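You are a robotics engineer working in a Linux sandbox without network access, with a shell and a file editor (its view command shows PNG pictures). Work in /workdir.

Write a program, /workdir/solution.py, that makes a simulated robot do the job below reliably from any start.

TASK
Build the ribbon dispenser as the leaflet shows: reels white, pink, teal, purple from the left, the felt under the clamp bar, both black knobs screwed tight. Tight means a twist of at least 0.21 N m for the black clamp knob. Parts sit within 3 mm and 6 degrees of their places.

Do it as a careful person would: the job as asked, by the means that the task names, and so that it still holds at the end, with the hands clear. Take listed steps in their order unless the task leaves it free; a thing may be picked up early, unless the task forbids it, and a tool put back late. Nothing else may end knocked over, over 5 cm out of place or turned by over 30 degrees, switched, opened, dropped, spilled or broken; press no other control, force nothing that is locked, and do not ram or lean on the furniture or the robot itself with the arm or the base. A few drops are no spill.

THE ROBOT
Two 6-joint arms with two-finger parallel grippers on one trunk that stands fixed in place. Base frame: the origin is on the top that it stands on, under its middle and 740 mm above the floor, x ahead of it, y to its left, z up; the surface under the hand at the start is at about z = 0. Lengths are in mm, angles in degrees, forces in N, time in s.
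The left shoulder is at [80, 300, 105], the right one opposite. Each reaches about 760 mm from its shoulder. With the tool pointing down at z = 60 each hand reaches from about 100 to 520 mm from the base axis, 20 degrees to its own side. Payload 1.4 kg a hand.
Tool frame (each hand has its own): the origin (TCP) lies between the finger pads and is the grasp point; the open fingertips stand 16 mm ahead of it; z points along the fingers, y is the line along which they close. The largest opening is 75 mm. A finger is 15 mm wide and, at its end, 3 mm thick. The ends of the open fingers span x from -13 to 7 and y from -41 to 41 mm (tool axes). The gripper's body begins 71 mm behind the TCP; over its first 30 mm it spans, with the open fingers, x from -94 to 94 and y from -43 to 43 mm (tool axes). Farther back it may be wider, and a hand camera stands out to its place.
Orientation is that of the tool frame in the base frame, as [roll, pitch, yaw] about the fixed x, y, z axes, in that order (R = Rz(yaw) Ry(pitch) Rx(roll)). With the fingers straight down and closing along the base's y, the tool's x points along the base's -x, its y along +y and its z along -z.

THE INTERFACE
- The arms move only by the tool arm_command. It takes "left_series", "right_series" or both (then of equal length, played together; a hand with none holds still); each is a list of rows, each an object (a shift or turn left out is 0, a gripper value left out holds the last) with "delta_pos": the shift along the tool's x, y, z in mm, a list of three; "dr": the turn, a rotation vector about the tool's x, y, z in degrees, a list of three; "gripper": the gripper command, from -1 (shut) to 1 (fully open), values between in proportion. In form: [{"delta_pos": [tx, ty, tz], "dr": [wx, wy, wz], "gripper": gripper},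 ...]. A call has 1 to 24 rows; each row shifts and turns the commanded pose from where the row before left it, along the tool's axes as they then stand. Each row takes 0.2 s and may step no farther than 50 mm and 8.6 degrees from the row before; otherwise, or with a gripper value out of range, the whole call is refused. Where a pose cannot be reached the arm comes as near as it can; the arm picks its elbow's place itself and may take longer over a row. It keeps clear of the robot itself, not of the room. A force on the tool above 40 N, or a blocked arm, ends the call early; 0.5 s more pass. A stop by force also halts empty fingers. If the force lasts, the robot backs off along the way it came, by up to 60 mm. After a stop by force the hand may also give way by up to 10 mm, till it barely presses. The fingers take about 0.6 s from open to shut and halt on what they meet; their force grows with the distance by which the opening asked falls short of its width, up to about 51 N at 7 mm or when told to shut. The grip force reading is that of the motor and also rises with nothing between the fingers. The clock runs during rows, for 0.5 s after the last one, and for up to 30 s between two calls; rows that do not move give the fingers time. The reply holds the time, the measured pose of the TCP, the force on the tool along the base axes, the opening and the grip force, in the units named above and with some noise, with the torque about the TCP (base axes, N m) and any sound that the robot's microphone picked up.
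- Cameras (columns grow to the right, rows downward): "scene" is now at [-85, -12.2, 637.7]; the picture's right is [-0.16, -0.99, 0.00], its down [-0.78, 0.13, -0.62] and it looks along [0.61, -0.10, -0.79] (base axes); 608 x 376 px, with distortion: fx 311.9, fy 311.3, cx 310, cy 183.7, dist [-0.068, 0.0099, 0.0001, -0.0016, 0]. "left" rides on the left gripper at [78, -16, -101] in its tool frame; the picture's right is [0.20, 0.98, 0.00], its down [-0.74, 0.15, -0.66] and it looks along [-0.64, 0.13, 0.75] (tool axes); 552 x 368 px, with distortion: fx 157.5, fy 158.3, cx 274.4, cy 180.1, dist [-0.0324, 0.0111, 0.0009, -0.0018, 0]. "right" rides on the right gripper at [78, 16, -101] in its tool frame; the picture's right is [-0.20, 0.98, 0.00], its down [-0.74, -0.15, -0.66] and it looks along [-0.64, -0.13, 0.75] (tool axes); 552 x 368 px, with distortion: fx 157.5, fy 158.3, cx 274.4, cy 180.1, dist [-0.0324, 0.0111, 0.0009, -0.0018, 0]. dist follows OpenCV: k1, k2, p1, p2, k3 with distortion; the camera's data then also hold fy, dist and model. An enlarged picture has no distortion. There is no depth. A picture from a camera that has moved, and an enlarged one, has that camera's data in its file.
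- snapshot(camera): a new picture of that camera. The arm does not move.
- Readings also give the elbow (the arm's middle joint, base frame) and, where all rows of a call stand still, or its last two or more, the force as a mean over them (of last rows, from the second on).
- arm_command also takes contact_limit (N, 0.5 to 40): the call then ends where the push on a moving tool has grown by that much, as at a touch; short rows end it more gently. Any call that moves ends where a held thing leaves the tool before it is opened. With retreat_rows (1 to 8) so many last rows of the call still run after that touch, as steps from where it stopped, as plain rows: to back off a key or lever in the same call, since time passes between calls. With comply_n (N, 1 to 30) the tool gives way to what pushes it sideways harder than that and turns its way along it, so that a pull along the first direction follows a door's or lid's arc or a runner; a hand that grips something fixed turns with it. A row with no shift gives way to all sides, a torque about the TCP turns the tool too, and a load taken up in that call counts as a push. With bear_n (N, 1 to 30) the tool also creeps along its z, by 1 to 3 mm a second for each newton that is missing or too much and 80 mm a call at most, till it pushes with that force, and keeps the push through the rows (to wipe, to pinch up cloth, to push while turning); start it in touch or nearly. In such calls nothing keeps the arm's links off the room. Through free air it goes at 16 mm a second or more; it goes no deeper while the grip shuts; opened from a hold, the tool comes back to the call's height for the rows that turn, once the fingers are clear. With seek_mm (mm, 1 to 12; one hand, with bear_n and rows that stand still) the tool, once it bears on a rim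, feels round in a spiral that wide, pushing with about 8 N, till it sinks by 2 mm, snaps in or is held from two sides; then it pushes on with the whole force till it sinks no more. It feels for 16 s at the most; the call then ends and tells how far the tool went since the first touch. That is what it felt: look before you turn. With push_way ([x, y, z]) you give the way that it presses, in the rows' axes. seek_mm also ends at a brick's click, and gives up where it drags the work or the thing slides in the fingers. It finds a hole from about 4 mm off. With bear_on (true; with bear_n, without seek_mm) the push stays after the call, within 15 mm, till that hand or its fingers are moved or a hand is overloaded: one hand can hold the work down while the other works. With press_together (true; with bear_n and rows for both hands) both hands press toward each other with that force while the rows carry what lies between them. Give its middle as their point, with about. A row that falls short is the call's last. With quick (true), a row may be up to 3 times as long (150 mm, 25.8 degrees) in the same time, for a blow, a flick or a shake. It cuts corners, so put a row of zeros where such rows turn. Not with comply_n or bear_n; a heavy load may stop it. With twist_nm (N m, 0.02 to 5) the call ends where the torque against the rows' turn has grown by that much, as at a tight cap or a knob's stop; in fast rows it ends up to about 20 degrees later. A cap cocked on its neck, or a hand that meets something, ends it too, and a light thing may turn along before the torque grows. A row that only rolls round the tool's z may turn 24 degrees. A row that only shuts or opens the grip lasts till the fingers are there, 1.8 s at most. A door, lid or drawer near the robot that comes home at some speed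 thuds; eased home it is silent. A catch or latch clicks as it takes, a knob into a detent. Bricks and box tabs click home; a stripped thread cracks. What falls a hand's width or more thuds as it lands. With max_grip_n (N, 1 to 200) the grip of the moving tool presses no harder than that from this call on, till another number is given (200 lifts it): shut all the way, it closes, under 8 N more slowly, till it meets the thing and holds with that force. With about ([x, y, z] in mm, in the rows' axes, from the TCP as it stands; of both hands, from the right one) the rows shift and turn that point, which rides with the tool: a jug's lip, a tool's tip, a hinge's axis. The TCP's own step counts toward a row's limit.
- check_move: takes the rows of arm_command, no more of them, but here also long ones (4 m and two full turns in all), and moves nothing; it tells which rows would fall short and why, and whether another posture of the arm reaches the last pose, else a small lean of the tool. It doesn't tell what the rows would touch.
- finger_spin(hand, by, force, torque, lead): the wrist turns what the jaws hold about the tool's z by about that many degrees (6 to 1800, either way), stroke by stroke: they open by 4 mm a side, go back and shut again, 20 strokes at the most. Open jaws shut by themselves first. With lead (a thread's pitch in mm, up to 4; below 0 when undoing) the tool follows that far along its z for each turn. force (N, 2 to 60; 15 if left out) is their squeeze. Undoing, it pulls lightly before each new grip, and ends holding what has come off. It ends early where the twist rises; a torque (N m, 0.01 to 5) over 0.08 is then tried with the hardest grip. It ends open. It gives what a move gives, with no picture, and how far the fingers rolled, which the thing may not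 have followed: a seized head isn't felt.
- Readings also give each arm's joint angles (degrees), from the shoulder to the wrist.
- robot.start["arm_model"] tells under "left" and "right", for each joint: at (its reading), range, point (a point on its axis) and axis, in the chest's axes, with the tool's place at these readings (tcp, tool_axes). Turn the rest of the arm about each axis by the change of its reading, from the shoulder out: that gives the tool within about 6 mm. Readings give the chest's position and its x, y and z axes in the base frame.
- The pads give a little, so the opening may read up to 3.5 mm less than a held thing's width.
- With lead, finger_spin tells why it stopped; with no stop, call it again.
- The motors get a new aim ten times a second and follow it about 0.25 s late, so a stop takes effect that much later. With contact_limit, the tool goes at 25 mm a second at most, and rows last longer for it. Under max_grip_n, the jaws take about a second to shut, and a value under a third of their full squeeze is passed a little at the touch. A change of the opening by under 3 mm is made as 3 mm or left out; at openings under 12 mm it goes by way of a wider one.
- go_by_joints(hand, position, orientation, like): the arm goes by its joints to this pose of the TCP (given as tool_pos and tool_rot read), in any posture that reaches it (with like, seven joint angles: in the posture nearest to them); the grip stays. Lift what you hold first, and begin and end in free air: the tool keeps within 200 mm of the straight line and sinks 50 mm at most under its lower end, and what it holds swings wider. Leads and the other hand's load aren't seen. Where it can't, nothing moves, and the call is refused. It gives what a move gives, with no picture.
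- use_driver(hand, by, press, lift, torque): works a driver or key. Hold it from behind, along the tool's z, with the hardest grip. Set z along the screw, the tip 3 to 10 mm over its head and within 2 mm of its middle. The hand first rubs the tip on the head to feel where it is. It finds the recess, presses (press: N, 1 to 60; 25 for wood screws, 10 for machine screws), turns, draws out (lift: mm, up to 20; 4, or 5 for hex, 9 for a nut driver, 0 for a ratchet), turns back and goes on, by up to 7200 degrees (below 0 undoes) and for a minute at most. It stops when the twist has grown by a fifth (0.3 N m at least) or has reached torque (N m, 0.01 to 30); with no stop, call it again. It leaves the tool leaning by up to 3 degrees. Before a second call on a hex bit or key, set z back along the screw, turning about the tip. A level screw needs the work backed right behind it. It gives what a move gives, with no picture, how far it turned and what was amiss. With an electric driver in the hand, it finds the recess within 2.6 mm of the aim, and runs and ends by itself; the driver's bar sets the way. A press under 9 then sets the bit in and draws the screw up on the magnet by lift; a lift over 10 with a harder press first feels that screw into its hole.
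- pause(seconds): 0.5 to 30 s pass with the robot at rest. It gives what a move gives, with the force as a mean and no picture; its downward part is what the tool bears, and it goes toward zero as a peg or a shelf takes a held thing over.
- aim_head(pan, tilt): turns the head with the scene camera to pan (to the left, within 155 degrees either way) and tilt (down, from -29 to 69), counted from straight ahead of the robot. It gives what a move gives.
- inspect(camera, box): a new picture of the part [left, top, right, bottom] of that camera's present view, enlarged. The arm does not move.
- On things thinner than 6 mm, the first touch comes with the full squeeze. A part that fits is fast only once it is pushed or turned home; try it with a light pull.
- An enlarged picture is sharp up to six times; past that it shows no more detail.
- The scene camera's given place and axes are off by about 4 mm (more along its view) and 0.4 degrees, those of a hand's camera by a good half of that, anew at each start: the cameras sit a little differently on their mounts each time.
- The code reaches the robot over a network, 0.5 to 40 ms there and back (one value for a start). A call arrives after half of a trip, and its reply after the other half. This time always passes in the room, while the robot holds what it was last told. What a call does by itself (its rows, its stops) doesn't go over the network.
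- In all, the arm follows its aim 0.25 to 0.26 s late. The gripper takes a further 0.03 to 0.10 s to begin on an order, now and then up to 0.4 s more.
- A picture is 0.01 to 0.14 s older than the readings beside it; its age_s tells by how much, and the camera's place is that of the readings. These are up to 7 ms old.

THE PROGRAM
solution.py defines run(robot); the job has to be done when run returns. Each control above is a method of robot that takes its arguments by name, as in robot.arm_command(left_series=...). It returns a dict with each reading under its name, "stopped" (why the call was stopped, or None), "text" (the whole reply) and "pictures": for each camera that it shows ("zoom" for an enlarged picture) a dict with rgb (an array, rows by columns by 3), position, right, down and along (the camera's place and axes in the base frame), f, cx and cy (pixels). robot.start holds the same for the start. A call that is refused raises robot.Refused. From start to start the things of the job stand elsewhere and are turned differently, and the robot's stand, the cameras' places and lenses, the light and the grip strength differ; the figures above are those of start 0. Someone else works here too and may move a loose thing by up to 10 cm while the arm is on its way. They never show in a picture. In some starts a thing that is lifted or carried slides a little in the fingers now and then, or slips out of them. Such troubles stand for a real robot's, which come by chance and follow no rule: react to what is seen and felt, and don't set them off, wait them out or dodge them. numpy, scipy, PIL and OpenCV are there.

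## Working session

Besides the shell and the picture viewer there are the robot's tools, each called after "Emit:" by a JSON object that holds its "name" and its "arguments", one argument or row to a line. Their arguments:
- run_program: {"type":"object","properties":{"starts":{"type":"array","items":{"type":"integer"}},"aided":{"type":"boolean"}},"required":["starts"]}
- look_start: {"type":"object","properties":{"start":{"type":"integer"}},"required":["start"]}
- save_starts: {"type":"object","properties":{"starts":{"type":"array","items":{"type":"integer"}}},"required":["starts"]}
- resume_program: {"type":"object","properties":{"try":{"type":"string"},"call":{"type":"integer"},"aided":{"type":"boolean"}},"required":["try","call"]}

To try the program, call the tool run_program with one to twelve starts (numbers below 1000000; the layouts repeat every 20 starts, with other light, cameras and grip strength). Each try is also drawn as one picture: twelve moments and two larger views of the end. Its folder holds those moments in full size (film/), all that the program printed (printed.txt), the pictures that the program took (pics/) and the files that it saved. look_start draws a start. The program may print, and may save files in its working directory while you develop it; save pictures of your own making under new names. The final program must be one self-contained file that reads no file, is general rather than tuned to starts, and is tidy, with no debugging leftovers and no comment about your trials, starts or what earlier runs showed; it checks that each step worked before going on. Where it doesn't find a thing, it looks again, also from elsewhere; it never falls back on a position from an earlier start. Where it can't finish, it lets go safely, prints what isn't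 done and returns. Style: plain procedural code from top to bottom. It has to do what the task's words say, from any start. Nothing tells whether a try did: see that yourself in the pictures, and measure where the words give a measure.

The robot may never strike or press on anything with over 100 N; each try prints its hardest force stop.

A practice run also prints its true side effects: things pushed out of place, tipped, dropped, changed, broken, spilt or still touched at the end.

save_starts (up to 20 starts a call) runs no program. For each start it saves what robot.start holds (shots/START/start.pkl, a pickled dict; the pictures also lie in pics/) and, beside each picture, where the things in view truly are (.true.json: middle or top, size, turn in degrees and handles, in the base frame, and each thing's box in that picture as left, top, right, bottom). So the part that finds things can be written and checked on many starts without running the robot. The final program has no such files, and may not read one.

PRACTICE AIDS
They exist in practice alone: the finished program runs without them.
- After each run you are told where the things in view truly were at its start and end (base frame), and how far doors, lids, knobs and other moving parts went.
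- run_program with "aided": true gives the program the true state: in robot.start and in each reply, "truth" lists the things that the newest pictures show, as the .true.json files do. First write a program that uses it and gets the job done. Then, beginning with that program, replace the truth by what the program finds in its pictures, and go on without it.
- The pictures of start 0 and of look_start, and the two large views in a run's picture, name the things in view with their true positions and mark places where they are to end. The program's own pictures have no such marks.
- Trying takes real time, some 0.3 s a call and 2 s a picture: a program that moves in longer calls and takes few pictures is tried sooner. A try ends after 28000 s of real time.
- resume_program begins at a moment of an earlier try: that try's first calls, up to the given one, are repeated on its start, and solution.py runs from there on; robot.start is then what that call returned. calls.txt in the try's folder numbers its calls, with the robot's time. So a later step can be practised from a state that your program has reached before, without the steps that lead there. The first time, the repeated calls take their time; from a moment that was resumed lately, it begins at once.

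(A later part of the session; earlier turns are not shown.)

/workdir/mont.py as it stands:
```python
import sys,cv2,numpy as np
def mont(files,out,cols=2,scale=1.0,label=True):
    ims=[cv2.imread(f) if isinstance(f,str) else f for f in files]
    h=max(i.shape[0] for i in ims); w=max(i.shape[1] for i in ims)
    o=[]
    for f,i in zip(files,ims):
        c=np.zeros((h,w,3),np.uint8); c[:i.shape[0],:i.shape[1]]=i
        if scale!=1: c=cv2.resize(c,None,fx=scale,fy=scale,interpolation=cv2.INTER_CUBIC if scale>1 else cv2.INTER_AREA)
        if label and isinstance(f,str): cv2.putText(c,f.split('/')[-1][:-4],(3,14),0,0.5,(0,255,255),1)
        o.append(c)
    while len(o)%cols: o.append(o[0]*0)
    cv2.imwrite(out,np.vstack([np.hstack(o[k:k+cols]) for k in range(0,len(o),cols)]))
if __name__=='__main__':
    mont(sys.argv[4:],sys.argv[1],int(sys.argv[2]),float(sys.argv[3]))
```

```bash
cd /workdir && awk '/PLAN upright/{f=1} f' runs/030_start65/log.txt | grep -E "MISS|send|GRIP|HELD|PLAN" | sed -n 1,60p | cut -c1-190
```

```text
 559.1 PLAN upright 4 -0.6 left tilt 40 pick [  0.33 -40.01   0.85]
 564.2 send right 21 at [ 140.97 -492.76  152.13] lag [-5.74  2.78 -2.12  0.01 -0.15 -1.26] F [1.1, -0.4, -0.5] w 42.2  ["right joints allow a turn about the tool's z of: [160.0, -90.0]"]
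 569.1 send left 21 at [402.71 145.93 119.64] lag [ 4.48  0.4  -4.37  0.1  -0.08 -0.92] F [-0.1, 0.1, 1.6] w 27.9  ["left joints allow a turn about the tool's z of: [140.0, -100.0]"]
 571.1 send left 4 at [405.5  144.5   93.22] lag [ 3.82  1.89 -4.82  0.03 -0.23 -0.96] F [-0.1, 0.0, 1.9] w 27.9  ["left joints allow a turn about the tool's z of: [140.0, -100.0]"]
 572.1 send left 1 at [404.82 145.91  89.81] lag [ 4.33  1.73 -1.78 -0.27 -0.32 -0.55] F [-4.9, 3.8, -2.9] w 27.9  ["left joints allow a turn about the tool's z of: [140.0, -100.0]"]
 573.5 send left 3 at [407.91 147.35  71.79] lag [ 2.74  0.36 -3.39 -0.25 -0.02 -0.45] F [-5.6, 3.2, -2.3] w 27.9  ["left joints allow a turn about the tool's z of: [140.0, -100.0]"]
 574.3 send left 1 at [406.68 146.81  69.27] lag [ 2.67 -0.54 -2.31 -0.34 -0.12 -0.64] F [-1.6, 1.8, -0.3] w 27.9  ["left joints allow a turn about the tool's z of: [140.0, -100.0]"]
 575.0 send left 1 at [406.48 146.41  69.37] lag [ 2.83 -1.09 -1.41 -0.36 -0.2  -0.76] F [-0.5, 0.8, -0.3] w 27.9  ["left joints allow a turn about the tool's z of: [140.0, -100.0]"]
 576.0 send left 1 at [405.03 145.99  69.  ] lag [ 2.86 -1.42 -0.41 -0.42 -0.2  -0.62] F [-2.5, 1.1, -1.3] w 27.9  ["left joints allow a turn about the tool's z of: [140.0, -100.0]"]
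 576.0 GRIP upright 4 [ 0.61  0.34  0.65  0.03 -0.01  0.11]
 578.2 send left 4 at [403.68 146.96  95.09] lag [ 4.56 -2.62  3.69 -0.86 -0.97 -0.55] F [0.4, 0.8, -4.6] w 11.2  ["left joints allow a turn about the tool's z of: [140.0, -100.0]"]
 578.2 HELD upright 4 [ 3.1  -0.5   1.26 -0.28 -1.39 -0.14]
 582.0 send left 15 at [ 354.26 -144.64   98.13] lag [ 2.11  0.14  4.11 -1.02 -0.87 -0.45] F [4.9, -10.5, 3.1] w 11.2  ["left joints allow a turn about the tool's z of: [10.0, -60.0]"]
 585.0 send left 8 at [ 356.38 -138.72   91.11] lag [-0.64 -0.99  3.57 -0.62 -0.72 -0.81] F [0.2, -0.6, -0.6] w 11.2  ["left joints allow a turn about the tool's z of: [180.0, -60.0]"]
 585.0 MISS [ 2.91  0.07 -0.56 -0.25  0.08  0.22] 2.2 hover 0
 587.3 send left 8 at [ 353.27 -139.15   91.83] lag [-0.26 -1.43  3.78 -0.94 -0.76 -0.75] F [0.7, -2.6, 0.6] w 11.2  ["left joints allow a turn about the tool's z of: [180.0, -60.0]"]
 587.3 MISS [-0.7   1.05 -0.24  0.33  0.3   0.04] 0.9 hover 0
 588.5 send left 2 at [ 351.74 -139.63   86.34] lag [ 1.7  -1.29  1.79 -0.94 -0.64 -0.73] F [0.9, -4.0, 2.5] w 11.2  ["left joints allow a turn about the tool's z of: [180.0, -60.0]"]
 589.4 send left 2 at [ 350.2  -136.85   84.72] lag [-1.88  0.51  0.43 -0.21 -0.06 -0.85] F [2.6, -4.1, 0.5] w 11.2  ["left joints allow a turn about the tool's z of: [180.0, -60.0]"]
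 590.5 send left 3 at [ 354.26 -143.81   84.33] lag [-0.08 -1.07 -1.54 -0.2  -0.11 -0.37] F [-4.1, 7.6, -3.4] w 11.2  ["left joints allow a turn about the tool's z of: [180.0, -60.0]"]
 590.5 MISS [-0.07 -1.77  6.88 -0.79 -1.09 -0.36] 7.5 dip 0
 593.1 send left 9 at [ 350.99 -140.89   92.27] lag [ 1.14 -0.53  3.98 -0.58 -0.74 -0.7 ] F [2.6, -6.4, 2.1] w 11.2  ["left joints allow a turn about the tool's z of: [180.0, -60.0]"]
 595.3 send left 7 at [ 353.78 -138.83   93.33] lag [ 0.97 -1.31  2.51 -0.98 -0.78 -0.69] F [1.1, -4.0, 0.7] w 11.2  ["left joints allow a turn about the tool's z of: [180.0, -60.0]"]
 595.3 MISS [-0.46  0.72  1.73  0.44 -0.01  0.  ] 0.6 hover 0
 596.7 send left 3 at [ 353.7  -139.94   86.49] lag [ 0.96 -0.76  0.26 -1.   -0.54 -0.71] F [0.9, -3.5, 1.2] w 11.2  ["left joints allow a turn about the tool's z of: [180.0, -60.0]"]
 597.6 send left 2 at [ 351.34 -138.62   86.42] lag [-1.63  2.32 -2.64 -0.04 -0.15 -0.64] F [1.6, -3.4, 1.8] w 11.2  ["left joints allow a turn about the tool's z of: [180.0, -60.0]"]
 598.8 send left 3 at [ 354.65 -144.22   83.53] lag [ 0.8  -0.48 -1.98 -0.07 -0.06 -0.55] F [-4.8, 11.4, -3.6] w 11.2  ["left joints allow a turn about the tool's z of: [180.0, -60.0]"]
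 598.8 MISS [ 1.11 -1.67  6.35 -1.01 -0.82 -0.07] 6.8 dip 0
 601.4 send left 9 at [ 353.88 -140.15   92.38] lag [ 0.37 -0.41  4.81 -0.92 -0.68 -0.62] F [2.3, -5.4, 1.0] w 11.2  ["left joints allow a turn about the tool's z of: [180.0, -60.0]"]
 603.8 send left 8 at [ 353.85 -139.27   92.65] lag [ 0.28 -1.14  4.01 -0.89 -0.71 -0.74] F [3.0, -6.8, 1.8] w 11.2  ["left joints allow a turn about the tool's z of: [180.0, -60.0]"]
 603.8 MISS [0.37 0.95 0.68 0.07 0.21 0.18] 0.9 hover 0
 605.2 send left 3 at [ 353.21 -139.22   86.2 ] lag [ 0.83 -1.73  2.14 -0.73 -0.93 -0.79] F [0.3, 0.0, -0.7] w 11.2  ["left joints allow a turn about the tool's z of: [180.0, -60.0]"]
 606.1 send left 2 at [ 350.49 -137.12   83.42] lag [-1.48  0.68  1.97 -0.24 -0.68 -0.8 ] F [3.0, -5.3, 1.1] w 11.2  ["left joints allow a turn about the tool's z of: [180.0, -60.0]"]
 607.2 send left 3 at [ 355.15 -144.5    83.17] lag [-0.3  -0.51 -0.15 -0.39 -0.25 -0.5 ] F [-3.4, 10.7, -4.8] w 11.2  ["left joints allow a turn about the tool's z of: [180.0, -60.0]"]
 607.2 MISS [ 1.1  -1.3   6.08 -0.67 -0.69 -0.23] 6.4 dip 0
 609.8 send left 9 at [ 351.72 -141.37   94.12] lag [ 2.78  0.86  3.61 -0.74 -0.8  -0.5 ] F [5.6, -12.8, 1.9] w 11.2  ["left joints allow a turn about the tool's z of: [180.0, -60.0]"]
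 612.0 send left 7 at [ 355.71 -136.95   91.59] lag [ 0.93 -1.35  3.92 -0.92 -0.79 -0.68] F [2.1, -4.2, 0.9] w 11.2  ["left joints allow a turn about the tool's z of: [180.0, -60.0]"]
 612.0 MISS [-0.37  1.01  0.1   0.16  0.17  0.09] 0.9 hover 0
 613.2 send left 2 at [ 352.26 -140.37   86.68] lag [ 2.73 -0.11  1.48 -0.67 -0.63 -0.34] F [3.6, -9.0, 5.4] w 11.2  ["left joints allow a turn about the tool's z of: [180.0, -60.0]"]
 614.1 send left 2 at [ 349.75 -137.68   84.18] lag [ 0.17  1.75  1.08  0.24 -0.44 -0.52] F [4.4, -10.4, 2.8] w 11.2  ["left joints allow a turn about the tool's z of: [180.0, -60.0]"]
 615.2 send left 3 at [ 354.06 -143.83   84.02] lag [ 1.64 -0.62 -1.02 -0.44 -0.37 -0.4 ] F [-4.2, 11.3, -4.6] w 11.2  ["left joints allow a turn about the tool's z of: [180.0, -60.0]"]
 615.2 MISS [ 0.29 -0.25  6.66 -0.63 -0.52 -0.2 ] 6.9 dip 0
 617.8 send left 9 at [ 354.11 -139.46   94.11] lag [ 1.23  0.45  2.52 -0.85 -0.78 -0.41] F [2.3, -5.3, 1.0] w 11.2  ["left joints allow a turn about the tool's z of: [180.0, -60.0]"]
 620.2 send left 8 at [ 355.11 -137.64   91.42] lag [-0.56 -1.47  2.96 -0.67 -0.59 -0.68] F [4.7, -12.7, 2.1] w 11.2  ["left joints allow a turn about the tool's z of: [180.0, -60.0]"]
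 620.2 MISS [ 1.75  1.73 -0.23 -0.17  0.49  0.4 ] 1.6 hover 0
 622.6 send left 8 at [ 353.12 -138.73   90.38] lag [ 0.53 -1.74  4.35 -1.05 -0.81 -0.61] F [1.3, -3.4, -0.5] w 11.2  ["left joints allow a turn about the tool's z of: [180.0, -60.0]"]
 622.6 MISS [ 0.3   2.09 -0.9   0.33  0.23  0.16] 1.8 hover 0
 625.0 send left 8 at [ 354.32 -139.33   93.26] lag [ 0.01 -1.6   2.44 -0.72 -0.74 -0.55] F [-0.2, 0.1, -0.8] w 11.2  ["left joints allow a turn about the tool's z of: [180.0, -60.0]"]
 625.0 MISS [ 1.4   0.1   1.63 -0.2  -0.49  0.02] 1.1 hover 0
 627.4 send left 8 at [ 353.96 -138.91   91.81] lag [-0.22 -2.07  3.02 -0.99 -0.64 -0.82] F [1.7, -5.8, 1.9] w 11.2  ["left joints allow a turn about the tool's z of: [180.0, -60.0]"]
 627.4 MISS [ 0.23  0.7  -0.16  0.19 -0.07  0.18] 0.7 hover 0
 628.6 send left 2 at [ 353.3  -139.4    86.66] lag [ 0.02 -2.19  0.52 -0.55 -0.24 -0.89] F [-2.9, 6.0, -2.5] w 11.2  ["left joints allow a turn about the tool's z of: [180.0, -60.0]"]
 629.5 send left 2 at [ 349.68 -137.11   84.41] lag [-1.41  0.06 -0.08 -0.09  0.02 -0.8 ] F [1.1, -3.6, 0.9] w 11.2  ["left joints allow a turn about the tool's z of: [180.0, -60.0]"]
 630.6 send left 3 at [ 353.79 -144.92   84.49] lag [ 0.37 -0.7  -2.63 -0.07  0.33 -0.45] F [3.8, -6.4, 1.4] w 11.2  ["left joints allow a turn about the tool's z of: [180.0, -60.0]"]
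 630.6 MISS [ 1.3  -1.86  6.55 -0.97 -1.17 -0.28] 7.2 dip 0
 633.2 send left 9 at [ 353.86 -140.35   91.71] lag [ 0.18 -0.67  3.32 -0.82 -0.92 -0.57] F [2.6, -6.5, 0.3] w 11.2  ["left joints allow a turn about the tool's z of: [180.0, -60.0]"]
 635.4 send left 7 at [ 353.59 -139.67   92.63] lag [ 0.72 -0.82  2.51 -0.86 -0.68 -0.63] F [1.6, -3.8, -0.2] w 11.2  ["left joints allow a turn about the tool's z of: [180.0, -60.0]"]
 635.4 MISS [-0.84 -0.5   0.85  0.01 -0.21 -0.11] 0.6 hover 0
 636.8 send left 3 at [ 353.06 -139.67   86.31] lag [ 1.74 -0.79  0.54 -0.95 -0.46 -0.42] F [2.5, -7.0, 3.9] w 11.2  ["left joints allow a turn about the tool's z of: [180.0, -60.0]"]
 637.7 send left 2 at [ 350.59 -138.62   86.65] lag [-0.73  2.62 -2.86  0.36  0.05 -0.39] F [1.7, -4.5, 2.5] w 11.2  ["left joints allow a turn about the tool's z of: [180.0, -60.0]"]
```

```bash
cd /workdir && awk '/PLAN upright/{f=1} f' runs/030_start60/log.txt | grep -vE "guess|shot" | sed -n 1,50p | cut -c1-260; grep -E "shot" runs/030_start60/log.txt | awk '$1>500 && $1<530'
```

```text
 484.3 PLAN upright 1 -0.6 left tilt 40 pick [  0.09 -39.99   0.25]
 484.3 travel right z 86 150 clear 19.5 room 10.0
 490.0 send right 25 at [ 142.09 -492.32  150.22] lag [-7.18  2.31 -0.27  0.05 -0.02 -1.44] F [0.7, 0.6, -0.5] w 42.2  ["right joints allow a turn about the tool's z of: [170.0, -80.0]"]
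 490.7 send right 25 at [ 142.19 -492.32  150.22] lag [-7.28  2.31 -0.27  0.05 -0.02 -1.44] F [-1.0, 0.8, 0.5] w 42.2  ["right joints allow a turn about the tool's z of: [170.0, -80.0]"]
 490.7 travel left z 150 130 clear 28.7 room 11.1
 495.6 send left 21 at [405.06 154.85 116.9 ] lag [ 2.35 -2.13 -1.59  0.08  0.16 -1.32] F [3.5, -2.2, 2.8] w 28.1  ["left joints allow a turn about the tool's z of: [150.0, -90.0]"]
 495.6 fit {'base': 0.99, 'rack': 0.26, 'tray': 0.0, 'felt': 0.0, 'bar': 0.0, 'knob 1': 0.0, 'knob 2': 0.0, 'upright 1': 0.87, 'upright 2': 0.9, 'upright 3': 0.85, 'upright 4': 0.87, 'upright 5': 0.89, 'white': 0.0, 'pink': 0.0, 'teal': 0.0, 'purple': 0.0} lef
 495.6 fit {'base': 0.11, 'rack': 0.53, 'tray': 0.0, 'felt': 0.0, 'bar': 0.0, 'knob 1': 0.0, 'knob 2': 0.0, 'upright 1': 0.9, 'upright 2': 0.81, 'upright 3': 0.8, 'upright 4': 0.36, 'upright 5': 0.0, 'white': 0.0, 'pink': 0.0, 'teal': 0.0, 'purple': 0.0} left:
 497.6 send left 4 at [406.79 152.15  91.5 ] lag [ 3.77 -1.01 -1.38 -0.15  0.46 -1.44] F [0.2, -0.1, 1.0] w 28.1  ["left joints allow a turn about the tool's z of: [150.0, -90.0]"]
 498.4 send left 1 at [407.51 154.38  89.92] lag [ 4.69 -2.25  0.53 -0.37  0.26 -1.25] F [-1.6, 0.6, -0.3] w 28.1  ["left joints allow a turn about the tool's z of: [150.0, -90.0]"]
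 498.4 fit {'base': 0.3, 'rack': 0.58, 'tray': 0.0, 'felt': 0.0, 'bar': 0.0, 'knob 1': 0.0, 'knob 2': 0.0, 'upright 1': 0.88, 'upright 2': 0.86, 'upright 3': 0.8, 'upright 4': 0.25, 'upright 5': 0.0, 'white': 0.0, 'pink': 0.0, 'teal': 0.0, 'purple': 0.0} left:
 499.8 send left 3 at [407.67 151.37  72.33] lag [ 3.72 -0.63 -1.63 -0.37  0.23 -0.68] F [1.0, 0.7, 1.0] w 28.1  ["left joints allow a turn about the tool's z of: [150.0, -90.0]"]
 500.5 send left 1 at [407.13 153.59  68.84] lag [ 3.43 -1.3  -0.21 -0.31  0.19 -0.85] F [1.6, 0.4, 1.5] w 28.1  ["left joints allow a turn about the tool's z of: [150.0, -90.0]"]
 501.2 send left 1 at [406.22 152.99  68.94] lag [ 4.08 -1.39  1.1  -0.26  0.15 -1.02] F [0.0, 0.0, -0.2] w 28.1  ["left joints allow a turn about the tool's z of: [150.0, -90.0]"]
 501.2 fit {'base': 0.03, 'rack': 0.95, 'tray': 0.0, 'felt': 0.0, 'bar': 0.0, 'knob 1': 0.0, 'knob 2': 0.0, 'upright 1': 0.91, 'upright 2': 0.86, 'upright 3': 0.76, 'upright 4': 0.32, 'upright 5': 0.0, 'white': 0.0, 'pink': 0.0, 'teal': 0.0, 'purple': 0.0} lef
 501.2 GRIP upright 1 [-0.    1.3   0.97 -0.26 -1.26  0.02]
 502.4 grip left 0 -> 11.2 51.1 F [1.2, -0.9, 0.2] 
 503.8 send left 4 at [405.88 155.18  93.66] lag [ 5.68 -2.59  6.1  -0.6  -0.66 -0.84] F [1.6, 0.5, -1.2] w 11.2  ["left joints allow a turn about the tool's z of: [150.0, -90.0]"]
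 503.8 fit {'upright 1': 0.84} slip: [-1.08  1.01 -1.39  0.25 -3.73  0.32] +-[0.25 0.2  0.87 0.17 0.87 0.2 ]
 503.8 HELD upright 1 [ 1.62 -0.61  1.92 -0.12 -2.46 -0.49]
 503.8 travel left z 109 109 clear 17.7 room 25.2
 506.9 send left 19 at [387.26  37.02 106.05] lag [ -21.9  -182.67   -1.39    4.1     7.52   -1.47] F [1.2, 0.3, 0.6] w 0.0 stopped in row 9 (left hand): the held thing left the tool; the commanded pose is now the measured one ["left joints allow a turn about 
 506.9 MISHAP the left arm was stopped on its way
 506.9 CHECKPOINT mishap121
 507.9 grip left 42 -> 41.4 0.0 F [-0.4, 0.2, 0.4] 
 509.7 send left 6 at [386.81  37.76 147.1 ] lag [ 0.21 -0.63  3.65 -0.35 -0.26  0.07] F [-0.6, -0.5, -2.5] w 41.4  ["left joints allow a turn about the tool's z of: [170.0, -70.0]"]
 509.7 travel left z 162 162 clear 23.4 room 8.7
 515.0 send left 23 at [134.59 489.75 150.05] lag [ 0.41  0.25  0.13 -0.09 -0.14  0.09] F [1.4, 2.1, 1.4] w 41.4  ["left joints allow a turn about the tool's z of: [90.0, -160.0]"]
 515.0 SPOT base 0.86 [319.48 -58.02  -0.11   0.08  -0.11  -0.8 ]
 515.0 SPOT rack 0.99 [339.41 246.47   0.13   0.19  -0.06  -0.18]
 515.0 SPOT tray 0.95 [ 335.96 -337.7     0.      0.     -0.01    1.6 ]
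 515.0 SPOT upright 1 0.55 [336.97  25.54  15.99   0.02  -0.01  -0.47]
 515.0 SPOT upright 2 0.88 [394.18 199.21   8.27   0.02  -0.06 179.67]
 515.0 SPOT upright 3 0.85 [394.57 245.46   8.28   0.06   0.03  -0.39]
 515.0 SPOT upright 4 0.84 [395.05 291.76   8.21  -0.01  -0.1  179.55]
 515.0 SPOT upright 5 0.81 [395.72 338.08   8.21   0.05  -0.    -0.46]
 515.0 SPOT white 0.67 [ 385.51 -318.66   34.05   -0.03   -0.      1.48]
 515.0 SPOT pink 0.8 [ 287.62 -409.03   34.03   -0.03   -0.      0.9 ]
 515.0 SPOT teal 0.78 [ 387.83 -407.06   33.95   -0.02   -0.      0.98]
 515.0 SPOT purple 0.86 [ 284.88 -320.54   34.     -0.04   -0.      0.83]
 515.0 PLAN upright 1 -0.6 left tilt 40 pick [  0.15 -40.01   0.46]
 515.0 travel left z 150 138 clear 28.2 room 11.4
 526.5 send left 23 at [352.17  24.61 125.49] lag [-1.33  0.76 -2.63  0.35  0.06 -0.42] F [0.3, -1.0, 1.7] w 27.6  ["left joints allow a turn about the tool's z of: [170.0, -70.0]"]
 526.5 fit {'base': 0.97, 'rack': 0.57, 'tray': 0.8, 'felt': 0.0, 'bar': 0.0, 'knob 1': 0.0, 'knob 2': 0.0, 'upright 1': 0.2, 'upright 2': 0.87, 'upright 3': 0.88, 'upright 4': 0.85, 'upright 5': 0.87, 'white': 0.0, 'pink': 0.0, 'teal': 0.0, 'purple': 0.0} lef
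 526.5 fit {'base': 0.98, 'rack': 0.36, 'tray': 0.0, 'felt': 0.0, 'bar': 0.0, 'knob 1': 0.0, 'knob 2': 0.0, 'upright 1': 0.25, 'upright 2': 0.76, 'upright 3': 0.0, 'upright 4': 0.0, 'upright 5': 0.0, 'white': 0.0, 'pink': 0.0, 'teal': 0.0, 'purple': 0.0} left:
 526.5 fit {'base': 0.99, 'rack': 0.49, 'tray': 0.0, 'felt': 0.0, 'bar': 0.0, 'knob 1': 0.0, 'knob 2': 0.0, 'upright 1': 0.28, 'upright 2': 0.8, 'upright 3': 0.0, 'upright 4': 0.0, 'upright 5': 0.0, 'white': 0.0, 'pink': 0.0, 'teal': 0.0, 'purple': 0.0} left: 
 526.5 MISHAP upright 1 is not where it was
 526.5 CHECKPOINT mishap128
 528.3 grip left 42 -> 41.4 0.1 F [-0.8, -1.1, 1.0] 
 530.0 send left 6 at [352.93  30.72 167.53] lag [-0.26 -2.01  1.81 -0.19 -0.1  -0.08] F [-1.5, 4.2, -2.7] w 41.4  ["left joints allow a turn about the tool's z of: [170.0, -70.0]"]
 501.2    shot 117
 503.8    shot 118
 506.9    shot 119
 506.9    shot 120
 506.9    shot 121
 515.0    shot 122
 526.5    shot 123
 526.5    shot 124
 526.5    shot 125
 526.5    shot 126
 526.5    shot 127
 526.5    shot 128
```

```bash
cd /workdir && awk '$1>295 && $1<335' runs/030_start63/log.txt | grep -vE "guess" | cut -c1-230 | head -60
```

```text
 297.1 roll 180 [0.63, -0.51, 0.16] [-2.2, -3.3, -0.5] 25.5 
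 298.0 grip right 42 -> 41.5 0.1 F [0.7, 1.2, 0.3] 
 301.0 roll -179 [0.01, -0.03, -0.06] [-1.0, -3.9, -0.4] 41.5 
 301.0 fit {'base': 1.0, 'felt': 0.7, 'bar': 0.98, 'knob 2': 0.81} right: [ 0.14 -0.28 -0.25  0.06  0.01 -0.1 ] +-[0.2  0.22 0.38 0.24 0.27 0.11] knob 2: [-0.    0.01 -0.59  0.11  0.08 -0.  ] +-[0.52 0.59 0.95 1.2  1.24 0.7 ]
 301.0    shot 98
 301.0 FINAL knob 2 [ 0.14 -0.38  0.2  -1.12 -0.06 -0.  ] 0.81
 302.0 send right 1 at [215.8  -55.86  57.73] lag [-0.02  0.45  1.18  0.45 -0.05  0.28] F [1.6, 2.7, 2.4] w 41.5  ["right joints allow a turn about the tool's z of: [210.0, -30.0]"]
 302.9 grip right 0 -> 25.8 52.8 F [1.3, 1.7, 0.5] 
 304.0 roll 180 [0.15, -0.44, -0.21] [-0.3, 3.6, 0.9] 25.8 stopped in row 3 (right hand): the torque grew by the amount
 304.8 roll 3 [0.0, 0.14, 0.11] [0.4, -0.8, 0.6] 25.8 
 305.6 roll 3 [-0.23, 0.17, 0.39] [1.3, 2.0, 1.3] 25.8 
 306.3 roll 3 [-0.18, 0.33, 0.4] [0.2, -1.7, 0.5] 25.8 
 307.1 roll 3 [-0.08, 0.51, 0.45] [0.0, -2.2, -0.6] 25.8 
 307.8 roll 3 [-0.32, 0.34, 0.44] [-0.9, -2.0, 0.0] 25.8 
 308.5 roll 3 [-0.08, -0.18, 0.61] [-1.6, -3.1, 0.7] 25.8 
 309.3 roll 3 [-0.17, 0.35, 0.57] [0.2, -1.8, 0.8] 25.8 
 310.2 grip right 42 -> 41.8 0.1 F [-2.1, -2.6, -1.3] 
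 311.5 send right 4 at [216.58 -56.32  84.62] lag [-0.4   0.1   3.2   0.45 -0.23 -1.58] F [-1.2, -2.8, -2.3] w 41.8  ["right joints allow a turn about the tool's z of: [170.0, -70.0]"]
 311.5 fit {'base': 1.0, 'felt': 0.0, 'bar': 1.0, 'knob 2': 0.77} right: [-1.   -0.11  0.6   0.28 -0.   -0.26] +-[0.29 0.25 0.39 0.2  0.22 0.1 ] knob 2: [-0.14  0.03 -0.06  0.13 -0.1   0.  ] +-[0.32 0.64 1.05 1.22 1.27 0.7 ]
 311.5    shot 99
 311.5 FINAL knob 2 [-0.   -0.35  0.14 -0.98 -0.16  0.  ] 0.77
 311.5 TIGHT knob 2 0.57
 311.5 CHECKPOINT knob2
 311.5 PLAN knob 1 -0.0 right tilt 5 pick [ 0.87 -4.95 19.99]
 311.5 travel right z 84 72 clear 18.4 room 20.3
 317.2 send right 25 at [ 358.57 -359.99   69.37] lag [-5.72 -2.79  2.37 -0.38 -0.06 -1.45] F [-2.3, 0.6, -0.4] w 44.7  ["right joints allow a turn about the tool's z of: [110.0, -130.0]"]
 318.0 send right 25 at [ 358.56 -360.     69.37] lag [-5.72 -2.79  2.37 -0.38 -0.06 -1.45] F [-2.2, 0.7, -1.3] w 44.7  ["right joints allow a turn about the tool's z of: [110.0, -130.0]"]
 318.0 fit {'base': 1.0, 'rack': 0.0, 'tray': 0.57, 'felt': 0.0, 'bar': 0.0, 'knob 1': 0.97, 'knob 2': 0.0, 'upright 1': 0.0, 'upright 2': 0.0, 'upright 3': 0.0, 'upright 4': 0.0, 'upright 5': 0.0, 'white': 0.84, 'teal': 0.94, 'pu
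 318.0    shot 100
 318.0 fit {'base': 0.0, 'rack': 0.0, 'tray': 0.69, 'felt': 0.0, 'bar': 0.0, 'knob 1': 0.9, 'knob 2': 0.0, 'upright 1': 0.0, 'upright 2': 0.0, 'upright 3': 0.0, 'upright 4': 0.0, 'upright 5': 0.0, 'white': 1.0, 'teal': 0.0, 'purpl
 318.0    shot 101
 320.0 send right 4 at [ 354.23 -361.79   50.26] lag [-6.83 -4.    1.02 -0.57  0.28 -1.59] F [-1.5, 0.6, 0.8] w 44.7  ["right joints allow a turn about the tool's z of: [110.0, -130.0]"]
 320.8 send right 1 at [ 353.23 -363.11   49.36] lag [-7.22 -3.84  0.47 -0.51  0.36 -1.27] F [0.1, 0.2, 0.9] w 44.7  ["right joints allow a turn about the tool's z of: [110.0, -130.0]"]
 320.8 fit {'base': 0.0, 'rack': 0.0, 'tray': 0.9, 'felt': 0.0, 'bar': 0.0, 'knob 1': 0.85, 'knob 2': 0.0, 'upright 1': 0.0, 'upright 2': 0.0, 'upright 3': 0.0, 'upright 4': 0.0, 'upright 5': 0.0, 'white': 1.0, 'teal': 0.0, 'purpl
 320.8    shot 102
 322.1 send right 3 at [ 354.33 -362.89   27.56] lag [-8.42 -3.82 -0.29 -0.51  0.14 -1.09] F [-1.1, 0.0, 2.3] w 44.7  ["right joints allow a turn about the tool's z of: [110.0, -130.0]"]
 322.9 send right 1 at [ 351.94 -364.14   24.94] lag [-7.48 -2.58  1.52 -0.5  -0.07 -0.79] F [-0.1, 1.9, 0.8] w 44.7  ["right joints allow a turn about the tool's z of: [110.0, -130.0]"]
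 323.6 send right 1 at [ 352.16 -363.11   25.15] lag [-6.74 -2.29  3.15 -0.39 -0.33 -0.8 ] F [-1.2, -1.2, -1.3] w 44.7  ["right joints allow a turn about the tool's z of: [110.0, -130.0]"]
 323.6 fit {'base': 0.0, 'rack': 0.0, 'tray': 0.94, 'felt': 0.0, 'bar': 0.0, 'knob 1': 0.81, 'knob 2': 0.0, 'upright 1': 0.0, 'upright 2': 0.0, 'upright 3': 0.0, 'upright 4': 0.0, 'upright 5': 0.0, 'white': 0.67, 'teal': 0.0, 'pur
 323.6    shot 103
 324.6 send right 1 at [ 351.9  -362.91   25.98] lag [-6.02 -1.96  4.26 -0.27 -0.65 -0.96] F [-3.3, -0.1, -1.4] w 44.7  ["right joints allow a turn about the tool's z of: [110.0, -130.0]"]
 325.3 send right 1 at [ 352.38 -362.6    27.82] lag [-5.81 -1.96  3.55 -0.1  -0.55 -1.02] F [6.4, -3.2, 0.2] w 44.7  ["right joints allow a turn about the tool's z of: [110.0, -130.0]"]
 325.3 GRIP knob 1 [ 0.13 -0.08 -0.77  0.11 -0.15 -0.08]
 326.9 grip right 0 -> 27.0 30.6 F [-3.4, 1.0, 0.3] 
 328.2 send right 4 at [ 351.38 -361.62   56.37] lag [-5.11 -2.86  4.95 -0.38 -0.45 -1.24] F [-0.1, 0.7, -0.8] w 27.0  ["right joints allow a turn about the tool's z of: [110.0, -130.0]"]
 328.2 fit {'knob 1': 0.9} slip: [-0.39  0.85 -0.83 -0.36 -0.06  0.01] +-[0.35 0.14 0.51 0.62 0.68 1.  ]
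 328.2    shot 104
 328.2 HELD knob 1 [-0.37  0.08 -0.73  0.18  0.38 -0.27]
 328.2 travel right z 86 86 clear 17.2 room 22.1
 331.3 send right 11 at [ 219.01 -263.89   84.17] lag [-5.8   0.11  0.59 -0.65  0.17 -1.21] F [-1.0, 1.1, 1.3] w 27.0  ["right joints allow a turn about the tool's z of: [120.0, -140.0]"]
 331.3 fit {'knob 1': 0.91} slip: [ 0.59  0.16 -0.92 -0.08  0.6   0.01] +-[0.39 0.15 0.57 0.68 0.72 1.  ]
 331.3    shot 105
 331.3 fit {'base': 0.96, 'rack': 0.31, 'tray': 0.73, 'felt': 0.57, 'bar': 0.88, 'knob 2': 0.93, 'upright 1': 0.0, 'upright 2': 0.0, 'upright 3': 0.0, 'upright 4': 0.82, 'upright 5': 0.0, 'white': 0.77, 'teal': 0.9, 'purple': 0.94
 331.3    shot 106
 331.3 fit {'base': 0.97, 'felt': 0.05, 'bar': 0.92, 'knob 2': 0.0, 'knob 1': 0.96} right: [ 0.24  0.72  0.2   0.14 -0.17  0.22] +-[0.16 0.2  0.41 0.15 0.13 0.08] slip: [-0.01  0.    0.01 -0.02  0.07  0.  ] +-[0.37 0.13 0.52 0.37 
 331.3    shot 107
 334.4 send right 7 at [ 212.37 -263.95   72.61] lag [-4.03  0.3   0.75 -0.38 -0.41 -1.22] F [1.7, -0.2, 0.9] w 27.0  ["right joints allow a turn about the tool's z of: [120.0, -140.0]"]
 334.4 fit {'base': 0.95, 'felt': 0.2, 'bar': 1.0, 'knob 2': 0.0, 'knob 1': 0.95} right: [ 0.22 -0.19 -0.73  0.1   0.11  0.29] +-[0.26 0.29 0.53 0.21 0.13 0.11] slip: [-0.06 -0.01  0.09 -0.01 -0.06  0.  ] +-[0.36 0.13 0.51 0.37 0.
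 334.4    shot 108
 334.4 MISS [-2.01 -0.47  0.42 -0.27  0.58 -0.32] 2.5 hover 0
```

```bash
cd /workdir && awk '$1>335 && $1<360' runs/030_start63/log.txt | grep -vE "guess" | cut -c1-200 | sed 's/\["right joints.*//' | head -40; awk '$1>555 && $1<625' runs/030_start63/log.txt | grep -E "MISS|GRIP|HELD|PLAN|FINAL" | cut -c1-200; cd runs/030_start60/o; python3 /workdir/mont.py /tmp/a.png 3 0.9 118.jpg 119.jpg 120.jpg 123.jpg 126.jpg 127.jpg
```

```text
 336.8 send right 8 at [ 214.48 -263.22   73.7 ] lag [-5.15 -0.34  0.15 -0.48 -0.31 -1.22] F [0.8, 0.1, 0.7] w 27.0  
 336.8 fit {'base': 0.93, 'felt': 0.46, 'bar': 0.94, 'knob 2': 0.0, 'knob 1': 0.98} right: [ 0.72  0.08 -0.57  0.13  0.09  0.16] +-[0.25 0.29 0.53 0.22 0.13 0.11] slip: [ 0.   -0.01 -0.05  0.02  0.14 
 336.8    shot 109
 336.8 MISS [-0.32  0.58  1.34 -0.1   0.31 -0.27] 0.7 hover 0
 338.2 send right 3 at [ 213.87 -263.24   69.63] lag [-5.04 -0.86 -6.09 -0.47 -0.12 -0.85] F [1.2, 1.1, 7.9] w 27.0  
 338.2 fit {'base': 0.9, 'felt': 0.75, 'bar': 0.91, 'knob 2': 0.0, 'knob 1': 0.96} right: [ 0.38  0.32 -0.91  0.11  0.04  0.02] +-[0.24 0.29 0.53 0.22 0.13 0.11] slip: [ 0.06  0.01 -0.09  0.02  0.08 -
 338.2    shot 110
 338.2 MISS [-0.58  0.8   7.22 -0.13 -0.06 -0.4 ] 7.2 dip 0
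 340.6 send right 8 at [ 212.72 -263.43   75.29] lag [-4.65  0.26 -0.05 -0.57  0.19 -1.33] F [1.8, 1.2, 1.7] w 27.0  
 340.6 fit {'base': 0.9, 'felt': 0.77, 'bar': 0.86, 'knob 2': 0.0, 'knob 1': 0.96} right: [-0.12  0.16  0.06  0.15  0.04  0.1 ] +-[0.23 0.28 0.53 0.2  0.13 0.1 ] slip: [-0.02  0.01  0.06  0.01 -0.1  -
 340.6    shot 111
 343.1 send right 8 at [ 214.15 -263.39   73.07] lag [-4.84 -0.15 -0.37 -0.59 -0.18 -1.23] F [-0.3, 0.2, 0.5] w 27.0  
 343.1 fit {'base': 0.88, 'felt': 0.81, 'bar': 0.86, 'knob 2': 0.0, 'knob 1': 0.94} right: [ 0.2   0.02 -0.01  0.09  0.05  0.11] +-[0.23 0.27 0.53 0.21 0.13 0.1 ] slip: [-0.02  0.   -0.01  0.01  0.02 
 343.1    shot 112
 343.1 MISS [-0.15  0.36  0.25 -0.1   0.47 -0.19] 0.5 hover 0
 344.5 send right 3 at [ 213.78 -263.37   70.5 ] lag [-4.63 -0.55 -7.52 -0.59 -0.25 -1.05] F [2.2, 0.9, 9.0] w 27.0  
 344.5 fit {'base': 0.87, 'felt': 0.81, 'bar': 0.86, 'knob 2': 0.0, 'knob 1': 0.97} right: [ 0.14 -0.09 -0.5   0.01  0.02 -0.1 ] +-[0.24 0.28 0.53 0.21 0.13 0.11] slip: [ 0.01 -0.01  0.01  0.02  0.01 
 344.5    shot 113
 344.5 MISS [-0.4   0.3   7.66 -0.03  0.09 -0.09] 7.7 dip 0
 346.9 send right 8 at [ 213.97 -263.33   73.11] lag [-5.04 -0.25  0.13 -0.39  0.21 -1.32] F [0.6, 0.3, 1.1] w 27.0  
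 346.9 fit {'base': 0.86, 'felt': 0.85, 'bar': 0.89, 'knob 2': 0.0, 'knob 1': 0.96} right: [-0.41 -0.12  0.27  0.04  0.04  0.21] +-[0.23 0.27 0.52 0.2  0.13 0.1 ] slip: [ 0.01  0.01 -0.03  0.01  0.03 
 346.9    shot 114
 349.4 send right 8 at [ 213.66 -264.11   72.97] lag [-4.76 -0.36 -0.07 -0.54  0.06 -1.33] F [0.7, 0.3, 1.8] w 27.0  
 349.4 fit {'base': 0.84, 'felt': 0.86, 'bar': 0.9, 'knob 2': 0.0, 'knob 1': 0.96} right: [ 0.18  0.56 -0.39  0.05 -0.03 -0.19] +-[0.23 0.27 0.53 0.2  0.13 0.1 ] slip: [ 0.03  0.   -0.05  0.01  0.04 -
 349.4    shot 115
 349.4 MISS [-0.65  0.63  0.59  0.04  0.19  0.2 ] 0.8 hover 0
 350.8 send right 3 at [ 213.99 -263.34   71.32] lag [-4.67 -1.19 -8.16 -0.58 -0.03 -1.43] F [-0.5, 0.9, 10.4] w 27.0  
 350.8 fit {'base': 0.86, 'felt': 0.83, 'bar': 0.87, 'knob 2': 0.0, 'knob 1': 0.97} right: [ 0.5  -0.29  0.08 -0.04  0.04 -0.1 ] +-[0.24 0.28 0.53 0.21 0.13 0.11] slip: [-0.01 -0.    0.01  0.01  0.06 
 350.8    shot 116
 350.8 MISS [-0.58  0.55  7.94  0.05  0.19  0.21] 7.9 dip 0
 353.2 send right 8 at [ 212.47 -263.65   72.48] lag [-4.26 -0.56  0.63 -0.44 -0.04 -1.32] F [0.8, 0.6, 0.5] w 27.0  
 353.2 fit {'base': 0.85, 'felt': 0.9, 'bar': 0.87, 'knob 2': 0.0, 'knob 1': 0.96} right: [-0.41 -0.08 -0.06 -0.04  0.01  0.13] +-[0.24 0.29 0.54 0.21 0.13 0.1 ] slip: [-0.01  0.01  0.04  0.02 -0.03 -
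 353.2    shot 117
 355.6 send right 8 at [ 215.35 -263.4    74.54] lag [-5.39 -0.6  -1.06 -0.63  0.19 -1.41] F [0.3, -0.3, 0.2] w 27.0  
 355.6 fit {'base': 0.88, 'felt': 0.87, 'bar': 0.9, 'knob 2': 0.0, 'knob 1': 0.96} right: [-0.16  0.05  0.2  -0.01 -0.02  0.04] +-[0.22 0.25 0.51 0.19 0.13 0.09] slip: [ 0.03 -0.01 -0.08  0.02  0.06 -
 355.6    shot 118
 355.6 MISS [ 1.32  0.18  1.65  0.21 -0.18  0.06] 1.6 hover 0
 357.9 send right 7 at [ 214.76 -264.07   72.64] lag [-5.48  0.02 -0.52 -0.47 -0.08 -1.22] F [-1.4, -2.0, 1.1] w 27.0  
 357.9 fit {'base': 0.86, 'felt': 0.86, 'bar': 0.89, 'knob 2': 0.0, 'knob 1': 0.95} right: [ 0.23 -0.43 -0.2  -0.04 -0.    0.14] +-[0.23 0.26 0.53 0.2  0.13 0.1 ] slip: [-0.01  0.02  0.01  0.01 -0.04 
 357.9    shot 119
 556.9 MISS [-0.13  0.08 -0.01  0.01 -0.   -0.05] 0.2 hover 0
 558.3 MISS [-0.01  0.07  7.36  0.08 -0.04 -0.09] 7.4 dip 0
 577.6 MISS [-0.72 -0.34  2.42  0.02 -0.08 -0.25] 0.9 hover 0
 579.0 MISS [-1.93  0.58 -0.64 -0.07  0.29 -0.5 ] -0.6 dip 0
 580.4 MISS [-2.26  0.73  7.78 -0.15  0.43 -0.4 ] 7.8 lower 0
 585.2 MISS [-2.41  0.93  8.07  0.17  0.43 -0.3 ] 8.1 lower 1
 590.0 MISS [-2.    0.71  7.6  -0.38  0.09 -0.17] 7.6 lower 2
 594.8 MISS [-1.77  0.61  7.44 -0.88  0.02 -0.18] 7.4 lower 3
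 597.6 FINAL knob 1 [-0.75  0.41  6.43 -0.2  -0.38  0.  ] 0.76
 604.5 FINAL knob 1 [-0.38  0.15  5.72 -0.25 -0.13 -0.  ] 0.92
 615.5 FINAL knob 1 [-0.42 -0.06  5.44 -0.04 -0.11 -0.  ] 0.93
```

View /tmp/a.png

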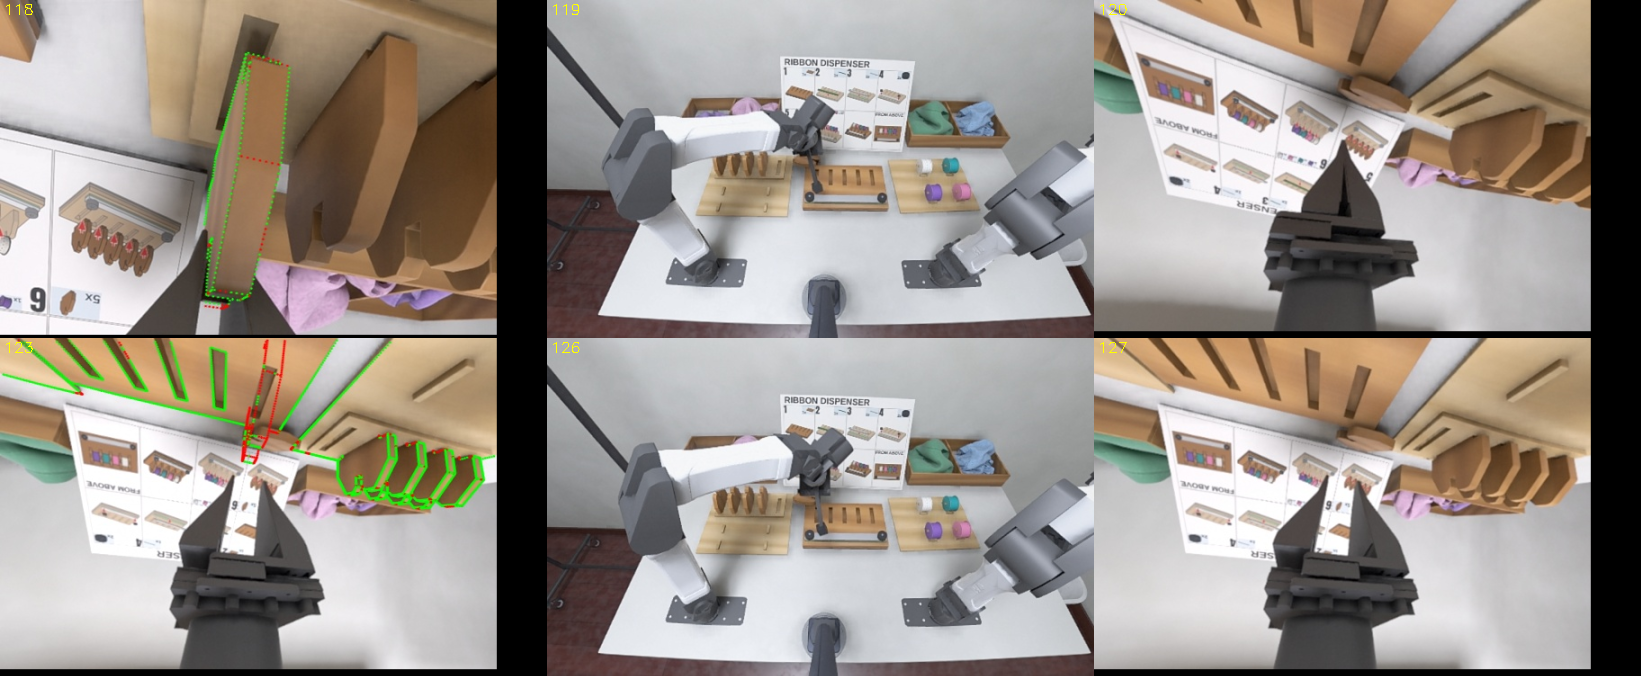

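```bash
cd /workdir/runs/030_start63/o; grep -E "mount" ../log.txt | head -2 | cut -c1-200; python3 /workdir/mont.py /tmp/a.png 3 1.0 103.jpg 104.jpg 106.jpg 107.jpg 109.jpg 110.jpg
```

```text
   3.1 mount left {'left finger -1': np.float64(1.0), 'left finger 1': np.float64(1.0)} [ 1.54 -0.02  1.85 -0.   -0.03 -0.12]
   6.6 mount right {'right finger -1': np.float64(1.0), 'right finger 1': np.float64(0.963726772158764)} [ 2.29 -0.71  0.8   0.07  0.06  0.04]
```

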